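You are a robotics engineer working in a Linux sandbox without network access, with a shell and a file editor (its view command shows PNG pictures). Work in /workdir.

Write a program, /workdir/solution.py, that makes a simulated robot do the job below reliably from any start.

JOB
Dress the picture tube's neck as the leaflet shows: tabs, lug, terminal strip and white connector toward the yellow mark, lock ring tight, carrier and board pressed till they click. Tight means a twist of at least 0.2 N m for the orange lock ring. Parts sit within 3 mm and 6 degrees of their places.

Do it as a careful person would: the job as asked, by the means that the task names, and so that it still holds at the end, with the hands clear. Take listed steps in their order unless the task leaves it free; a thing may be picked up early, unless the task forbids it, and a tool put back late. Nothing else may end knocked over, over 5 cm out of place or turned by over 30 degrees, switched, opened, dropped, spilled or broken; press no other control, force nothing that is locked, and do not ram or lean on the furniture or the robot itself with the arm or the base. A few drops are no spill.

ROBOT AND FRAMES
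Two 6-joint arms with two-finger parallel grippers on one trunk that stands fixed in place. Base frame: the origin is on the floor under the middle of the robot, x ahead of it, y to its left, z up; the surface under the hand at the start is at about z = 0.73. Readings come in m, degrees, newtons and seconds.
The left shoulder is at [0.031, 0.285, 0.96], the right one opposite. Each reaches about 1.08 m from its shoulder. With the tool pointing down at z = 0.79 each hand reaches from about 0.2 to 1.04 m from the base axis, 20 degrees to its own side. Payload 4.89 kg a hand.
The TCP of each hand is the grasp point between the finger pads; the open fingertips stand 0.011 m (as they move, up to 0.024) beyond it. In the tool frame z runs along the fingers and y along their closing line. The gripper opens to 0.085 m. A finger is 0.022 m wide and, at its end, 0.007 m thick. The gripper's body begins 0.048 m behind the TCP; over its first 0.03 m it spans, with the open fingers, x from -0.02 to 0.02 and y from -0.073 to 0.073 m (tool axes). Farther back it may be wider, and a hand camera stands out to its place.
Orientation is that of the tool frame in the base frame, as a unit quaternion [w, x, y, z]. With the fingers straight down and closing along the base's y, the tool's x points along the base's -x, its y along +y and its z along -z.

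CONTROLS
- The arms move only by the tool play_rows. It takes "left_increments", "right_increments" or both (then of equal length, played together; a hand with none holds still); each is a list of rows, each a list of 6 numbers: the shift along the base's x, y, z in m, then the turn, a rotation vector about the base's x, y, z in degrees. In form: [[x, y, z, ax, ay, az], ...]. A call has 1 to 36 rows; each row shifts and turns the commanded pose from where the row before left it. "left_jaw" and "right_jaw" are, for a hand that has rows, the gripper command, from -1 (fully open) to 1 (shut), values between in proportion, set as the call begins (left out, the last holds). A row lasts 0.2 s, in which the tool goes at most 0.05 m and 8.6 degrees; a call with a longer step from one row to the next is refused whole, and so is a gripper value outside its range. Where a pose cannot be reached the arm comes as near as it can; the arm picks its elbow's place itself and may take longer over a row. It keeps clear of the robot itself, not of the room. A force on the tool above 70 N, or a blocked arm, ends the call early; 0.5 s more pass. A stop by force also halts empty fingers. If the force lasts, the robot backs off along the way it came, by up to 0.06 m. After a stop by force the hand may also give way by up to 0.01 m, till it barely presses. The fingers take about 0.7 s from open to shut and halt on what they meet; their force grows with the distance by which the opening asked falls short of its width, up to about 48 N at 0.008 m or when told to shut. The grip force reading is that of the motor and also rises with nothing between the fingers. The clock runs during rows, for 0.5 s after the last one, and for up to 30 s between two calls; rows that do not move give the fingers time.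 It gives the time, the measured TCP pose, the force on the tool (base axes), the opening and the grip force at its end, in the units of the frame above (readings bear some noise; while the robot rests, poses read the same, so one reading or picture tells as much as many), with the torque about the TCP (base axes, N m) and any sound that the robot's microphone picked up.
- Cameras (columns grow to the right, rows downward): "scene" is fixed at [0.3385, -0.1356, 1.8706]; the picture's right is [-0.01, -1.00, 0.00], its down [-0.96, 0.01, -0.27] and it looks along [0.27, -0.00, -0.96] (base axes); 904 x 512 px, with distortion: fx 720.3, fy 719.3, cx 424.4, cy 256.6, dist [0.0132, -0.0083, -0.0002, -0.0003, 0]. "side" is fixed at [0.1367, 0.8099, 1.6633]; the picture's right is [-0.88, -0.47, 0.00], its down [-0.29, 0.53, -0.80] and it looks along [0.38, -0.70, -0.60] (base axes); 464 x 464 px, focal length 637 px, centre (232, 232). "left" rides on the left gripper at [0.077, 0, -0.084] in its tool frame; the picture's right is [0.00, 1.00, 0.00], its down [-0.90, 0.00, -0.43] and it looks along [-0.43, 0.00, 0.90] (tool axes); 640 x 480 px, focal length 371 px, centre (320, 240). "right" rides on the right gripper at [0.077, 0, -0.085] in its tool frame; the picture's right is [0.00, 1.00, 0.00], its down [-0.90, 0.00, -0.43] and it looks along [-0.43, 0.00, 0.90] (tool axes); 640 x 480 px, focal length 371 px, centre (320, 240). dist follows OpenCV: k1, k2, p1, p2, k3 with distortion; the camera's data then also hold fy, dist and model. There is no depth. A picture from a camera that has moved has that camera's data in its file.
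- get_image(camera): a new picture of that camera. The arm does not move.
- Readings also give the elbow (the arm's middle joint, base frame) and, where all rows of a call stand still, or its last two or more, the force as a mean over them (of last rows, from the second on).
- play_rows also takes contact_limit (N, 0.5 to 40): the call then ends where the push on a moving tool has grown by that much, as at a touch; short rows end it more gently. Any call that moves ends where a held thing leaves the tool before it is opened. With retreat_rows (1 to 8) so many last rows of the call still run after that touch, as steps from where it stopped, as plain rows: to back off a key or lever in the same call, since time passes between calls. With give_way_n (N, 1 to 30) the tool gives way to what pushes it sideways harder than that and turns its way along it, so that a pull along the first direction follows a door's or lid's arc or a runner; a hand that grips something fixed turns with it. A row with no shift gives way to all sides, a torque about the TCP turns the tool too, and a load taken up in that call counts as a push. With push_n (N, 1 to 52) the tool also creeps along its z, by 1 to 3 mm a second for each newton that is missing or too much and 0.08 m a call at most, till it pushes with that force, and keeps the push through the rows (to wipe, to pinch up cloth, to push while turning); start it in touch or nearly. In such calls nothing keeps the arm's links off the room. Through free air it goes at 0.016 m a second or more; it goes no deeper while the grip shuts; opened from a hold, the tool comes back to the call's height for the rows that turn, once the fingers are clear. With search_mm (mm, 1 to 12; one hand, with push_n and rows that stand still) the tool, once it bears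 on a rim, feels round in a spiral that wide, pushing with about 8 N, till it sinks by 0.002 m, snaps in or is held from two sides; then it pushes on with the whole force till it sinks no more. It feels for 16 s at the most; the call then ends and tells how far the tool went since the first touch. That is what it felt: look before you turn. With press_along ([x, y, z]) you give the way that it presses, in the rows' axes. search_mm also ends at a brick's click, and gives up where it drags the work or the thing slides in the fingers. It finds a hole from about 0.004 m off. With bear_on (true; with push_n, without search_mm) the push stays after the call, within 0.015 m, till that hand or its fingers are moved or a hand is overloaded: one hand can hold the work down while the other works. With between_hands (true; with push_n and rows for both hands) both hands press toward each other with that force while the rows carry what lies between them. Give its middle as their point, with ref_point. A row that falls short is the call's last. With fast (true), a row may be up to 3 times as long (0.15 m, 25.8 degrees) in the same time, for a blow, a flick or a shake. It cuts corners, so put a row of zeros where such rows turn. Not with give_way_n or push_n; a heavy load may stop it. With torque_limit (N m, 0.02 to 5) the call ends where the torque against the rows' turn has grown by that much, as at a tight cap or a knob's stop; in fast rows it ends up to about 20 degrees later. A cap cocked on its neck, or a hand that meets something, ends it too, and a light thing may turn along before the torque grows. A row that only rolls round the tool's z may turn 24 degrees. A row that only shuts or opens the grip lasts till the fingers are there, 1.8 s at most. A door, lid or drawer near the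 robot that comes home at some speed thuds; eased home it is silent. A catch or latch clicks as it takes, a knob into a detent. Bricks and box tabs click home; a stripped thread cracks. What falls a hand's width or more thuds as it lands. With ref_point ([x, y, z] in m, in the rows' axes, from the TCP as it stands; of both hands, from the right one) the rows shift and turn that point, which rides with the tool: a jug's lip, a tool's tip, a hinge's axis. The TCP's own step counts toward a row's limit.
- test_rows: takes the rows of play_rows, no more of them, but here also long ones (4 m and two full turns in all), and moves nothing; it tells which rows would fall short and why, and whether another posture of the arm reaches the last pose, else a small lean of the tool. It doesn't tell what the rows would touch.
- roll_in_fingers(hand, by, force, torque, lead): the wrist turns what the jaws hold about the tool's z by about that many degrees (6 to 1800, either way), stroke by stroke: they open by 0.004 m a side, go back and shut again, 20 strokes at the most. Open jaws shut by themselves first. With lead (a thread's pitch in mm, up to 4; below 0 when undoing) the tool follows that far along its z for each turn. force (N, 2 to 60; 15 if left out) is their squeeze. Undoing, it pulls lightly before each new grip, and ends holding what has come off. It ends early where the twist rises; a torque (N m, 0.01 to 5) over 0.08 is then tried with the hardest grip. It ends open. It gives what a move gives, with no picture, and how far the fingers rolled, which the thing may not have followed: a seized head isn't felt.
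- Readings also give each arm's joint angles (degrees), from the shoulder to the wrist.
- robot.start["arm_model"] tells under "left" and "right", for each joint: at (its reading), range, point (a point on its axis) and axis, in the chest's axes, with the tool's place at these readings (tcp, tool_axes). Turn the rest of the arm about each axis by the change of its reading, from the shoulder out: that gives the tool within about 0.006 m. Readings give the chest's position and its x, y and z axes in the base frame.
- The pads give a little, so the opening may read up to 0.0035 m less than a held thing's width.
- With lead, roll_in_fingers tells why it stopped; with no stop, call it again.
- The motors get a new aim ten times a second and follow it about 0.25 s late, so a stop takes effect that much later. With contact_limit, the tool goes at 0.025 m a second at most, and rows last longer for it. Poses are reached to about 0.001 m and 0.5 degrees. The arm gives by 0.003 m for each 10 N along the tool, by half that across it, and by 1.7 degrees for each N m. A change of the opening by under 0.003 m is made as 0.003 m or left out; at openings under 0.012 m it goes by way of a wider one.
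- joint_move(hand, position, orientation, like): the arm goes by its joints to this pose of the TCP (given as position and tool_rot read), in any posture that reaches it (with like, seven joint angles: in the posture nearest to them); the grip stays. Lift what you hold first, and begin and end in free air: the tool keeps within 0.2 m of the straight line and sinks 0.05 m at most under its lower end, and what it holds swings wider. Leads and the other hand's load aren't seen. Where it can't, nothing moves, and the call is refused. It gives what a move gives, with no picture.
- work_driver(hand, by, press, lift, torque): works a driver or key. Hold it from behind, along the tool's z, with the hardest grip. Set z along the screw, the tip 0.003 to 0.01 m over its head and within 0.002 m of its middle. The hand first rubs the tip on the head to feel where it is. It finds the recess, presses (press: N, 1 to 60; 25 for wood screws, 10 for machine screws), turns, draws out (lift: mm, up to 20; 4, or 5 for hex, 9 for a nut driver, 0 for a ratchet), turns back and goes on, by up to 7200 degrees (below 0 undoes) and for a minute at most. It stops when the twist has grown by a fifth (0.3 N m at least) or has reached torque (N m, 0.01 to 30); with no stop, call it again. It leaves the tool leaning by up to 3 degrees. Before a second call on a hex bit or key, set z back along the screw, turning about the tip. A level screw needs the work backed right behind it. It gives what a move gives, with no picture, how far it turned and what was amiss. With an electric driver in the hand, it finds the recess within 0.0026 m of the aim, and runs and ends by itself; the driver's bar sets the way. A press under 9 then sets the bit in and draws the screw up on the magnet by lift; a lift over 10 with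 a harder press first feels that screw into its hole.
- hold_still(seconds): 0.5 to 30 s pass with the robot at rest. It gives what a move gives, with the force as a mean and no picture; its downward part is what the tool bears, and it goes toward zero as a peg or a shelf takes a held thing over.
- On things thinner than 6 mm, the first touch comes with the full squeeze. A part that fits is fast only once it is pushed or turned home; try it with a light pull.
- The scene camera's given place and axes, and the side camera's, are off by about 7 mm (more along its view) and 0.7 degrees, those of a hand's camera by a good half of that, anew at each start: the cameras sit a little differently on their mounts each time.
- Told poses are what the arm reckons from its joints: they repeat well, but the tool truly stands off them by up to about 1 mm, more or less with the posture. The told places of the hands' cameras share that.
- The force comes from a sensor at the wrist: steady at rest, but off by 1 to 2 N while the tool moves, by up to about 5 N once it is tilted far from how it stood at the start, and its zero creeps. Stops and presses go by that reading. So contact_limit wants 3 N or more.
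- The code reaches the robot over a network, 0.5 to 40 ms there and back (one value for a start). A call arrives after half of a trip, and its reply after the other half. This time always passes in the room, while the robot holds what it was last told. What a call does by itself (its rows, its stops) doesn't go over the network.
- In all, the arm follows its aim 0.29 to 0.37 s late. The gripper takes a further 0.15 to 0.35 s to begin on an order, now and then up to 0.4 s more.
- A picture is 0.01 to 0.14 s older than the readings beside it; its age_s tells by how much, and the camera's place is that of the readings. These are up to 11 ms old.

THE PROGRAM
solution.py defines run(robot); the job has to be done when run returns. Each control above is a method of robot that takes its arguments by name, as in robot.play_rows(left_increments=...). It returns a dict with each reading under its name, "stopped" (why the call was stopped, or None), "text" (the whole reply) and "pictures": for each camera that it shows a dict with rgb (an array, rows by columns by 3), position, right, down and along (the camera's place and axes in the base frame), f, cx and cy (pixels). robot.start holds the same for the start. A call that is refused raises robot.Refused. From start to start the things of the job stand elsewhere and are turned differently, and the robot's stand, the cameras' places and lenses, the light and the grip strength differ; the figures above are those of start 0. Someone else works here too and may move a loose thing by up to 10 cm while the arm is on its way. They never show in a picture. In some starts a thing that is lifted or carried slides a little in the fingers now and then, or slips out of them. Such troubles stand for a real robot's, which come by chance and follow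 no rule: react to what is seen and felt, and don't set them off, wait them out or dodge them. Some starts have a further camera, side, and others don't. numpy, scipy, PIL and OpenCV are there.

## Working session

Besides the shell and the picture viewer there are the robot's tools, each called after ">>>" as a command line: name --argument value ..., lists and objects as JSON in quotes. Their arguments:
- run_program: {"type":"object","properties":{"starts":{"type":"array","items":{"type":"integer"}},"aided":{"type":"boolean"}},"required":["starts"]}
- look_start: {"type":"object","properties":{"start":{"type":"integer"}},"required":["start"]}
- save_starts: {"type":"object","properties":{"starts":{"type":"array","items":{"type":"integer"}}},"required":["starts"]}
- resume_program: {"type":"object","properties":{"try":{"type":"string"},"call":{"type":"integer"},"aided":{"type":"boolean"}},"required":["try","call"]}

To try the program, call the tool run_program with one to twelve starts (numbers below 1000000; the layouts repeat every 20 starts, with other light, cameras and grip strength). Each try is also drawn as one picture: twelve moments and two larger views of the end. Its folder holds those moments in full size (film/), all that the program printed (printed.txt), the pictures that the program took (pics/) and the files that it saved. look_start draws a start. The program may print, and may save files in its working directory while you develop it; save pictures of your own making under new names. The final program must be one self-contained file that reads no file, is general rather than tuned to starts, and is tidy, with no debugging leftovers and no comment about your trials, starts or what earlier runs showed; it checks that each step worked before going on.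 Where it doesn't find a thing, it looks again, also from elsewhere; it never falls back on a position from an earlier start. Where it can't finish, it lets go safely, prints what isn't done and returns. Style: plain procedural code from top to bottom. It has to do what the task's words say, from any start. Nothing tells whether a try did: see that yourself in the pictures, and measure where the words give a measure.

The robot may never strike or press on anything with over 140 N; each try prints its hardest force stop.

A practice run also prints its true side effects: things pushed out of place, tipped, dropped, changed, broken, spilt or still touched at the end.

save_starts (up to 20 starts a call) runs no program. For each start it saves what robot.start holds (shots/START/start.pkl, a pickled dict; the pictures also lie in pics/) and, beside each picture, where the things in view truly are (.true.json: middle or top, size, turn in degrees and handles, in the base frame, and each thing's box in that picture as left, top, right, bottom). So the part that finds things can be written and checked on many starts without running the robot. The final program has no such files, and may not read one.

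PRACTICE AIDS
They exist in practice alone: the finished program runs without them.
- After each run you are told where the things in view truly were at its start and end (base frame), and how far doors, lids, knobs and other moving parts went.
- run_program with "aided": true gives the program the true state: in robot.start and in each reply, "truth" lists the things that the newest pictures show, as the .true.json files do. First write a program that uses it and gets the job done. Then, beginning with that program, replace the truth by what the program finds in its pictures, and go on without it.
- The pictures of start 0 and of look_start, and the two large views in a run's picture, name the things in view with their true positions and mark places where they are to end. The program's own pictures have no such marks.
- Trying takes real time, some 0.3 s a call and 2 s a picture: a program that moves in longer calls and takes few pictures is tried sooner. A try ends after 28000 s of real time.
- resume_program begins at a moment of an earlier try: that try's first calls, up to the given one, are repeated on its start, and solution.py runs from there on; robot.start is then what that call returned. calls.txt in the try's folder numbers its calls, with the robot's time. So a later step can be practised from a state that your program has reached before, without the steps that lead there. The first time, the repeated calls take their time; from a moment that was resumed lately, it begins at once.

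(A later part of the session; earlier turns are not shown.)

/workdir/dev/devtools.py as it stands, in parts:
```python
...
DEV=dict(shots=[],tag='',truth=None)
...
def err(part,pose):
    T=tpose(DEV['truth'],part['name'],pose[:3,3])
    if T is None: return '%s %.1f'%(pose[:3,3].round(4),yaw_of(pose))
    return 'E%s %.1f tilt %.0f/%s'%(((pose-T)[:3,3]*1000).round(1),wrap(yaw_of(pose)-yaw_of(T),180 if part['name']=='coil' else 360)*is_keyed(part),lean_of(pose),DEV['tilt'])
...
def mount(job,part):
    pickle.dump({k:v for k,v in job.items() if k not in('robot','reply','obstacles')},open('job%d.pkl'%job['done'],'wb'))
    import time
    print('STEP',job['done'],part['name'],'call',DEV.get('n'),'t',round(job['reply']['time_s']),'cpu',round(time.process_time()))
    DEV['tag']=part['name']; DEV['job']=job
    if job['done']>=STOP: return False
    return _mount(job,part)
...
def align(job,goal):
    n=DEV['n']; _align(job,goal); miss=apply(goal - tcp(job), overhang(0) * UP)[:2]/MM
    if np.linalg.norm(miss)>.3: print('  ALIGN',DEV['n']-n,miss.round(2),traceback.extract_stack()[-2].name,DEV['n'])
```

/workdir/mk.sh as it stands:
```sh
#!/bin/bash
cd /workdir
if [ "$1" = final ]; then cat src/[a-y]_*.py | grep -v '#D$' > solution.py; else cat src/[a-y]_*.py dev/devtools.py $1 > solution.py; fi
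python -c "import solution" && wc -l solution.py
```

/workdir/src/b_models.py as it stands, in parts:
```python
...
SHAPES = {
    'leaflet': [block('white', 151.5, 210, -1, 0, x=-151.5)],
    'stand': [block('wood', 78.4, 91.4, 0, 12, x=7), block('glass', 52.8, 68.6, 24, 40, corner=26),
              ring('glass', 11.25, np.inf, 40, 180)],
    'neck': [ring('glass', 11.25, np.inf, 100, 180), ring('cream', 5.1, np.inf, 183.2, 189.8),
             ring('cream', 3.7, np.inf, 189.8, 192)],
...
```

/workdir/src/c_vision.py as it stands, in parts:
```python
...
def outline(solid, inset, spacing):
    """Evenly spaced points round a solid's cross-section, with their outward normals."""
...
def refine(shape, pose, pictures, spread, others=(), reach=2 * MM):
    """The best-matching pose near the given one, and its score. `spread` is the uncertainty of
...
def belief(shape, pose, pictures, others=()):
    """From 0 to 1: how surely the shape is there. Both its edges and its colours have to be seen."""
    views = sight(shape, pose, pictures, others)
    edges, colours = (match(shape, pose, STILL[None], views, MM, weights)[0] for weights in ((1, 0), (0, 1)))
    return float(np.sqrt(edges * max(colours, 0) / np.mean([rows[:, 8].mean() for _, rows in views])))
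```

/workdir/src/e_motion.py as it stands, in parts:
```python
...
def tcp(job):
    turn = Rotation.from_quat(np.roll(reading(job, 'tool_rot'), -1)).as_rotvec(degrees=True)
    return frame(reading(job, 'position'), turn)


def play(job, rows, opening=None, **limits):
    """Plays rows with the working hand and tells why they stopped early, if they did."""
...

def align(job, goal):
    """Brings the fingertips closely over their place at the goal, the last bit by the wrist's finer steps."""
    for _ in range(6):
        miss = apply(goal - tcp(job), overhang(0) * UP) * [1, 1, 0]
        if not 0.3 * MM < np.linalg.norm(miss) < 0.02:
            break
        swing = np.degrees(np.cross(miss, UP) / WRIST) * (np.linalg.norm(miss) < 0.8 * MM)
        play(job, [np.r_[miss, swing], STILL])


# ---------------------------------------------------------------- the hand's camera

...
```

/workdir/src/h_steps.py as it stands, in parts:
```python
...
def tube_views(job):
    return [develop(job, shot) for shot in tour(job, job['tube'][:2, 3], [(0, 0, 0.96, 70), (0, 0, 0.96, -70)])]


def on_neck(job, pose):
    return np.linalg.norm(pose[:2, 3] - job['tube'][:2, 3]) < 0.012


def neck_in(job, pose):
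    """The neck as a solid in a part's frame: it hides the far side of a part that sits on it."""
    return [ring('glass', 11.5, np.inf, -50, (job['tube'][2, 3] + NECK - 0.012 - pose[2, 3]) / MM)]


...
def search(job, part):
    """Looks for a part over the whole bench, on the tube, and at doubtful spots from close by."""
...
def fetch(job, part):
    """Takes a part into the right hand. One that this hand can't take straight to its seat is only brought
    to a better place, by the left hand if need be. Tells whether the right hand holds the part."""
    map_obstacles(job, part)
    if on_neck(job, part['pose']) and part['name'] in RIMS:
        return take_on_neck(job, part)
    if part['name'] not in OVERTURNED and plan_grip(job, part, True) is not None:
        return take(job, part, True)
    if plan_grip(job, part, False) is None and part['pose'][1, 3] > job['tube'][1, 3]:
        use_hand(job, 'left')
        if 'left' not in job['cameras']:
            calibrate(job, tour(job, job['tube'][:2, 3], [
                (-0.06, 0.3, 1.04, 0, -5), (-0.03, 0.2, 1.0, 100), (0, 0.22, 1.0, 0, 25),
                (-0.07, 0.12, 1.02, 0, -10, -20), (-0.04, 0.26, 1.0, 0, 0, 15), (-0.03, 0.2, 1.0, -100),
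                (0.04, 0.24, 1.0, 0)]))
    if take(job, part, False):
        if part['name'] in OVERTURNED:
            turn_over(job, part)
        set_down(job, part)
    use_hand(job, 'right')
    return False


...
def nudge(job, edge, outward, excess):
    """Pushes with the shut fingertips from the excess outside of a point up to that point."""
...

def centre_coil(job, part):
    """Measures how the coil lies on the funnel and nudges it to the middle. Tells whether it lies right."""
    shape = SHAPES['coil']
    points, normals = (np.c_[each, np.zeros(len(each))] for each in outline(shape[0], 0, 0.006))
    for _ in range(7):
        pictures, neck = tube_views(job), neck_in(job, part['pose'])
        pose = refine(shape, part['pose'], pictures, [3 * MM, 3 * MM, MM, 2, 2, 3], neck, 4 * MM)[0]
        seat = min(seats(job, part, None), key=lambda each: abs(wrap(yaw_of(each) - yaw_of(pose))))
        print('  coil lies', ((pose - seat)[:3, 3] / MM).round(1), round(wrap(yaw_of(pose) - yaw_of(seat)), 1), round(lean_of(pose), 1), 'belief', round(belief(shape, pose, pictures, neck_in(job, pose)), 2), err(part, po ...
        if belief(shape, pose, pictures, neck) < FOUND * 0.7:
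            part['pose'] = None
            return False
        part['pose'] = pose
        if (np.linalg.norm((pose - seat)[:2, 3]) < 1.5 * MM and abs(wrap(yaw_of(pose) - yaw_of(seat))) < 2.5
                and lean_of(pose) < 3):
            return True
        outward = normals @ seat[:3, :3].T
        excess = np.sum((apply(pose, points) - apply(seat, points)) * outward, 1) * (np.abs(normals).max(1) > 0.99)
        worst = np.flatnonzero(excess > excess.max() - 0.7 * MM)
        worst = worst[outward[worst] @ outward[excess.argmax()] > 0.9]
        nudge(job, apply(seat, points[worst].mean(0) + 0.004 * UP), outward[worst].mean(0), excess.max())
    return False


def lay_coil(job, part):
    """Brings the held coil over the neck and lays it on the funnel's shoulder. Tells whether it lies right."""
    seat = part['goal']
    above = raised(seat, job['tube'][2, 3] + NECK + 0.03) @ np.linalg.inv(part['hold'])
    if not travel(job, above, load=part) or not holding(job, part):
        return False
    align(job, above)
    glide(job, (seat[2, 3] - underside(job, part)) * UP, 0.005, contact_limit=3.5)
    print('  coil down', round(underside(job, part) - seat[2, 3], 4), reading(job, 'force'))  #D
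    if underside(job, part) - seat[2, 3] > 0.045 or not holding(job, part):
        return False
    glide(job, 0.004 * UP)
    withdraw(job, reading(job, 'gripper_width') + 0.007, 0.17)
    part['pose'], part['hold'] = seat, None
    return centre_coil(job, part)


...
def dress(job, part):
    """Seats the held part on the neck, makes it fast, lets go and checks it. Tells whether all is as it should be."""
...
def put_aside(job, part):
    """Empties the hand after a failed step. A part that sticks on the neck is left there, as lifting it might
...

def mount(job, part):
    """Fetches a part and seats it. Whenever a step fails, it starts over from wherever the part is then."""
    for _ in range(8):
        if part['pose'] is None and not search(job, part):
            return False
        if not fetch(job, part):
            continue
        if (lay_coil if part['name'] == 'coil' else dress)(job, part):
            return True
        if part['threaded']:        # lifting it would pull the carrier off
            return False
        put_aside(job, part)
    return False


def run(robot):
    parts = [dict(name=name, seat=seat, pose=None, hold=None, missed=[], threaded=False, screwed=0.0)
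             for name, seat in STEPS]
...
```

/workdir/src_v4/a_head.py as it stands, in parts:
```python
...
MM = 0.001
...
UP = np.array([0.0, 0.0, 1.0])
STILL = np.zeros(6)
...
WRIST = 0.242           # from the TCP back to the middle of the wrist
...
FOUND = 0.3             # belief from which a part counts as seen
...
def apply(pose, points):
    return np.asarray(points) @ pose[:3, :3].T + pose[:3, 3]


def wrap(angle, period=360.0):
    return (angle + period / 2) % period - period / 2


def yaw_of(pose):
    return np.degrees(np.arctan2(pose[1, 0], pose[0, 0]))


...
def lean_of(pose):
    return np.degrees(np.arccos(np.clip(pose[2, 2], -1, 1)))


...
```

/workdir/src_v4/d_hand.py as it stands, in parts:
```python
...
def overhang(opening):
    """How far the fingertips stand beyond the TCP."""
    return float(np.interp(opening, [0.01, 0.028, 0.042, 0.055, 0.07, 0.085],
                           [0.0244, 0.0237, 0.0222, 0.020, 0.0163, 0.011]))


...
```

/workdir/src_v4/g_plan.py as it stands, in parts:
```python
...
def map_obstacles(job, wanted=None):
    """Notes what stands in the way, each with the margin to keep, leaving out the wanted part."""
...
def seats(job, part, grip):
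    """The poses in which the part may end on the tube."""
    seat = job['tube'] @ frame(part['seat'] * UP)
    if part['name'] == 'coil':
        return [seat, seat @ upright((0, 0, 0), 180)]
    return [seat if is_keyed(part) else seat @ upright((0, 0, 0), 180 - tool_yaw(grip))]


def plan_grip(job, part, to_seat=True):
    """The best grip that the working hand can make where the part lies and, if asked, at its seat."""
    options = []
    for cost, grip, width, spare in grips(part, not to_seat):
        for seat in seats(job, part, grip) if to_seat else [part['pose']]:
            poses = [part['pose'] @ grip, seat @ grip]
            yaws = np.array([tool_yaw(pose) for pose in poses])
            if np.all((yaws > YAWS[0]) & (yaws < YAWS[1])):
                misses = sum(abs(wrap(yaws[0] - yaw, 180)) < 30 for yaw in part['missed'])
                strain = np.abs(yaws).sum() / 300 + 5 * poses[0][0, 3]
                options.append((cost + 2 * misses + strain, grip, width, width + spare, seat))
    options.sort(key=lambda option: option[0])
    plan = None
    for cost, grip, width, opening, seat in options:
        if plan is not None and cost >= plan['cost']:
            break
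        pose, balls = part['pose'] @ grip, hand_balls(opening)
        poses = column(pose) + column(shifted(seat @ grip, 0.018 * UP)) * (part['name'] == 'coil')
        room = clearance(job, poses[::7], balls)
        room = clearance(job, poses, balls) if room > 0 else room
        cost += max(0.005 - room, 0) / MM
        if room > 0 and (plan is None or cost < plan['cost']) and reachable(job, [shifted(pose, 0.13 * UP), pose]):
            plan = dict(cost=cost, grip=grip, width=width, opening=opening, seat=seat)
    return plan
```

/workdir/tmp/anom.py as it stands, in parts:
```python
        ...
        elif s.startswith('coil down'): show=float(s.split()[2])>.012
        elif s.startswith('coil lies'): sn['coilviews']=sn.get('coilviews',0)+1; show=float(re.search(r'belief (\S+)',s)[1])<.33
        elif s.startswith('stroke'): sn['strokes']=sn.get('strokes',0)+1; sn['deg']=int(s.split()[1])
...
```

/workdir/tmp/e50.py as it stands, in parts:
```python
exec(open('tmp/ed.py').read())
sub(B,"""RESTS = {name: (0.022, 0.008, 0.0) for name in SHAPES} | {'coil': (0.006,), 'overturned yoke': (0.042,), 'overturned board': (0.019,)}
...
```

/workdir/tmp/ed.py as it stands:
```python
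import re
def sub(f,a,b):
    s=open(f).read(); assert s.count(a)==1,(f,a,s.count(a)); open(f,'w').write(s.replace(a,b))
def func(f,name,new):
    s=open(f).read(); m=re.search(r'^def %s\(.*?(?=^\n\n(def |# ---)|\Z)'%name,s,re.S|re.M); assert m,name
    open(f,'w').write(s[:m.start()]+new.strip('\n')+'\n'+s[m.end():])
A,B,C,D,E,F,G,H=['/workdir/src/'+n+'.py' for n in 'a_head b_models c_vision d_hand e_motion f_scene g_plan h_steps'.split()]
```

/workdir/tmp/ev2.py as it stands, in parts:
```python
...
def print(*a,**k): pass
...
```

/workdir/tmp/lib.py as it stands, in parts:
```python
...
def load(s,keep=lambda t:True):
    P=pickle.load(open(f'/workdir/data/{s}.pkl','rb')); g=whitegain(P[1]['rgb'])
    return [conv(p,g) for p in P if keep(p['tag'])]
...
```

```bash
cd /workdir; cat > tmp/e1.py <<'E'
exec(open('tmp/ed.py').read())
func(E,'align','''def align(job, goal):
    """Brings the fingertips closely over their place at the goal, the last bit by the wrist's finer steps.
    Each correction goes by a little hop, as the arm ignores the smallest moves."""
    hop = np.r_[MM * UP, 0, 0, 0]
    for _ in range(8):
        miss = apply(goal - tcp(job), overhang(0) * UP) * [1, 1, 0]
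        if not 0.3 * MM < np.linalg.norm(miss) < 0.02:
            break
        swing = np.degrees(np.cross(miss, UP) / WRIST) * (np.linalg.norm(miss) < 1.3 * MM)
        play(job, [0.7 * np.r_[miss, swing] + hop, -hop, STILL])
''')
func(H,'centre_coil','''def centre_coil(job, part):
    """Measures how the coil lies on the funnel and nudges it to the middle. With each nudge it settles for a
    little less, though never for less than the job asks. Tells whether the coil lies right."""
    shape = SHAPES['coil']
    points, normals = (np.c_[each, np.zeros(len(each))] for each in outline(shape[0], 0, 0.006))
    for most_shift, most_turn in np.linspace((1.5 * MM, 2.5), (2.4 * MM, 5), 10):
        pictures, neck = tube_views(job), neck_in(job, part['pose'])
        pose = refine(shape, part['pose'], pictures, [3 * MM, 3 * MM, MM, 2, 2, 3], neck, 4 * MM)[0]
        seat = min(seats(job, part, None), key=lambda each: abs(wrap(yaw_of(each) - yaw_of(pose))))
        print('  coil lies', ((pose - seat)[:3, 3] / MM).round(1), round(wrap(yaw_of(pose) - yaw_of(seat)), 1), round(lean_of(pose), 1), 'belief', round(belief(shape, pose, pictures, neck_in(job, pose)), 2), err(part, pose))  #D
        if belief(shape, pose, pictures, neck) < FOUND * 0.7:
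            part['pose'] = None
            return False
        part['pose'], turn = pose, abs(wrap(yaw_of(pose) - yaw_of(seat)))
        if np.linalg.norm((pose - seat)[:2, 3]) < most_shift and turn < most_turn and lean_of(pose) < 3:
            return True
        outward = normals @ seat[:3, :3].T
        excess = np.sum((apply(pose, points) - apply(seat, points)) * outward, 1) * (np.abs(normals).max(1) > 0.99)
        worst = np.flatnonzero(excess > excess.max() - 0.7 * MM)
        worst = worst[outward[worst] @ outward[excess.argmax()] > 0.9]
        way, extra = outward[worst].mean(0), (0.7 + 0.4 * min(turn, 6)) * MM       # a push mostly shifts the coil
        nudge(job, apply(seat, points[worst].mean(0) + 0.004 * UP) - extra * way, way, excess.max() + extra)
    return False
''')
sub(H,'''Tells whether the right hand holds the part."""
    map_obstacles(job, part)
''','''Tells whether the right hand holds the part."""
''')
func(H,'mount','''def mount(job, part):
    """Fetches a part and seats it. Whenever a step fails, it starts over from wherever the part is then."""
    for _ in range(8):
        if part['pose'] is None and not search(job, part):
            return False
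        map_obstacles(job, part)
        if part['name'] != 'coil':
            seated = fetch(job, part) and dress(job, part)
        elif on_neck(job, part['pose']) and plan_grip(job, part, True) is None:
            seated = centre_coil(job, part)
        else:
            seated = fetch(job, part) and lay_coil(job, part) and centre_coil(job, part)
        if seated or part['threaded']:      # lifting a threaded lock ring would pull the carrier off
            return seated
        put_aside(job, part)
    return False
''')
sub(H,"""    part['pose'], part['hold'] = seat, None
    return centre_coil(job, part)
""","""    part['pose'], part['hold'] = seat, None
    return True
""")
sub(H,"lays it on the funnel's shoulder. Tells whether it lies right.","lays it on the funnel's shoulder. Tells whether it got there.")
sub(G,"def plan_grip(job, part, to_seat=True):","def plan_grip(job, part, to_seat):")
E
python tmp/e1.py; for f in runs/0{45,51,56}_*/printed.txt; do grep "coil lies" $f | sed 's/belief.*//; s/coil lies//' | tr -s ' ' | tr '\n' '>' ; echo; done | awk -F'>' 'NF>2'; sed -n 66,72p runs/056_start110/calls.txt
cat > dev/x.py <<'E'
def _run(robot):
    job=dict(robot=robot,reply=robot.start); job.update(pickle.load(open('/workdir/runs/056_start110/job0.pkl','rb'))); DEV['job']=job; DEV['n']=0
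    part=job['parts'][0]; part['pose']=None
    print(mount(job,part))
E
./mk.sh dev/x.py
```

```text
 [-1.4 2.5 0.5] -1.2 0.8 > [-1.1 1.3 1. ] -1.2 0.6 > [0.1 1.3 0.8] -0.6 0.3 >
 [-1.2 3. 1.1] -2.2 0.2 > [-1.4 0.4 0.5] -1.7 0.5 >
 [-1.7 -3.2 1. ] 2.8 0.1 > [-1.3 -0.5 0.6] 2.5 0.4 >
 [-0.8 2.3 0.4] 0.6 0.4 > [-1.2 -0.7 0.5] 0.8 0.7 >
 [-1.6 3.2 1.3] -2.4 0.1 > [-1.6 0.7 0.9] -1.9 0.5 > [0.1 1.2 1.3] -1.5 0.2 >
 [-1.4 1.8 0.9] 1.7 0.3 > [0.4 1.4 1.2] 0.9 0.9 >
 [0.3 2.5 0.3] 1.2 0.6 > [ 0.3 -0.1 0.1] 1.1 0.5 >
 [ 2.9 -1.6 1. ] -1.2 1.0 > [ 1.6 -2.3 0.5] -0.7 0.5 > [1.4 0.5 0.2] -0.6 0.4 >
 [-0. 1.6 0.6] -1.4 0.3 > [ 0.1 -0.4 0.4] -1.4 0.3 >
 [-2.5 -3. -0.1] 2.4 0.4 > [-2.2 -1.2 0.2] 2.2 0.3 > [-0.5 -1.5 -0. ] 1.2 0.3 > [-0.5 -0.8 -0.1] 1.0 0.2 >
 [-2.9 -0.9 1.1] -1.4 1.4 > [0.2 0.1 0.4] -0.3 0.1 >
 [ 0.5 -2.6 0.7] 4.8 0.4 > [1.3 0.9 1.1] 3.9 0.2 > [-0.1 1.2 1.1] 3.6 0.2 > [-0.3 0.2 1.4] 3.5 0.3 > [ 0.3 -0.1 1. ] 3.0 0.3 > [0. 0. 1.] 2.7 0.5 > [-0.5 0.2 1.1] 2.6 0.3 >
 [ 0.2 -2.3 1.3] 0.2 1.1 > [0.2 0.5 0.6] 0.4 0.6 >
 [-2.2 -1.4 1.5] 1.8 0.9 > [-0.2 -1.9 0.8] 1.0 0.4 > [-0.3 -0. 1.1] 1.2 1.2 >
 [-0.9 2.1 1.1] -0.9 0.1 > [-0.7 0.7 0.7] -0.9 0.3 >
 [1.1 1.3 0.7] -0.2 0.4 > [0.9 1.4 0.9] -0.2 0.3 > [1.3 0.5 0.7] -0.3 0.2 >
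 [ 2.2 -0.1 0.8] -1.5 0.6 > [ 0.5 -0.3 0.9] -1.1 0.2 >
66 114.1 s play_rows
67 115.2 s play_rows
68 117.3 s play_rows
69 120.1 s play_rows
70 121.2 s play_rows
71 124.5 s play_rows
72 124.5 s get_image
1666 solution.py
```

>>> resume_program --try "056_start110" --call 69 --aided true

```text
start 110: the program ran to its end; ended at 272 s after 75 calls; force stops 0; side effects: none; picture: runs/060_start110/film.png
truly, at the start (base frame, m): black degaussing coil middle [0.778, -0.589, 0.735], turned -13.0 degrees; copper deflection yoke middle [0.71, -0.095, 0.752], turned -20.0 degrees; steel clamp band middle [0.546, -0.071, 0.756], turned -130.0 degrees; red magnet ring middle [0.627, -0.422, 0.754], turned -40.0 degrees; white spacer ring middle [0.549, 0.003, 0.754], turned -90.0 degrees; green magnet ring middle [0.625, -0.076, 0.754], turned -65.0 degrees; white spacer ring middle [0.631, -0.493, 0.754], turned -90.0 degrees; blue magnet ring middle [0.544, -0.413, 0.754], turned -125.0 degrees; black ring carrier middle [0.631, 0.003, 0.771], turned 90.0 degrees; orange lock ring middle [0.549, -0.493, 0.757], turned 90.0 degrees; green neck board middle [0.685, 0.061, 0.74], turned -80.0 degrees
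truly, at the end (base frame, m): black degaussing coil middle [0.631, -0.244, 0.777], turned -88.0 degrees; copper deflection yoke middle [0.71, -0.095, 0.752], turned -20.0 degrees; steel clamp band middle [0.546, -0.071, 0.756], turned -130.0 degrees; red magnet ring middle [0.627, -0.422, 0.754], turned -40.0 degrees; white spacer ring middle [0.549, 0.003, 0.754], turned -90.0 degrees; green magnet ring middle [0.625, -0.076, 0.754], turned -65.0 degrees; white spacer ring middle [0.631, -0.493, 0.754], turned -90.0 degrees; blue magnet ring middle [0.544, -0.413, 0.754], turned -125.0 degrees; black ring carrier middle [0.631, 0.003, 0.771], turned 90.0 degrees; orange lock ring middle [0.549, -0.493, 0.757], turned 90.0 degrees; green neck board middle [0.685, 0.061, 0.74], turned -80.0 degrees; picture tube leaflet middle [0.846, -0.188, 0.863], turned -90.0 degrees; folded teal t-shirt middle [0.484, 0.283, 0.759], turned -89.0 degrees; folded teal t-shirt middle [0.491, 0.286, 0.739], turned -91.0 degrees
STEP 0 coil call 0 t 120 cpu 0
  loose [('coil', None)]
  on tube coil 0.49 E[-0.3  0.6 -0.1] -0.1 tilt 0/0
  coil lies [ 0.5 -2.6  1.3] 4.8 0.4 belief 0.51 E[-0.4  0.5  0.2] -0.1 tilt 0/0
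  ALIGN 8 [-0.21 -0.7 ] nudge 34
  coil lies [1.3 2.7 1.3] 3.6 0.2 belief 0.49 E[-0.6 -0.1  0.2] -0.3 tilt 0/0
  coil lies [ 0.7 -2.1  1.5] 2.6 0.3 belief 0.5 E[-0.2  0.1  0.4] -0.3 tilt 0/0
  coil lies [0.9 1.2 1.3] 2.0 0.4 belief 0.51 E[0.  0.4 0.2] 0.2 tilt 0/0
True
real 127 cpu 35
.
```

```bash
cd /workdir; ls; wc -l src/*.py; cat mk.sh; cat dev/x.py | head -30; ls runs | tail -5
```

```text
dev
mk.sh
pics
runs
shots
solution.py
src
src_v1
src_v2
src_v3
src_v4
start0
tmp
   81 src/a_head.py
   94 src/b_models.py
  184 src/c_vision.py
   29 src/d_hand.py
  146 src/e_motion.py
  156 src/f_scene.py
  178 src/g_plan.py
  730 src/h_steps.py
 1598 total
#!/bin/bash
cd /workdir
if [ "$1" = final ]; then cat src/[a-y]_*.py | grep -v '#D$' > solution.py; else cat src/[a-y]_*.py dev/devtools.py $1 > solution.py; fi
python -c "import solution" && wc -l solution.py
def _run(robot):
    job=dict(robot=robot,reply=robot.start); job.update(pickle.load(open('/workdir/runs/056_start110/job0.pkl','rb'))); DEV['job']=job; DEV['n']=0
    part=job['parts'][0]; part['pose']=None
    print(mount(job,part))
056_start92
057_start62
058_start62
059_start62
060_start110
```

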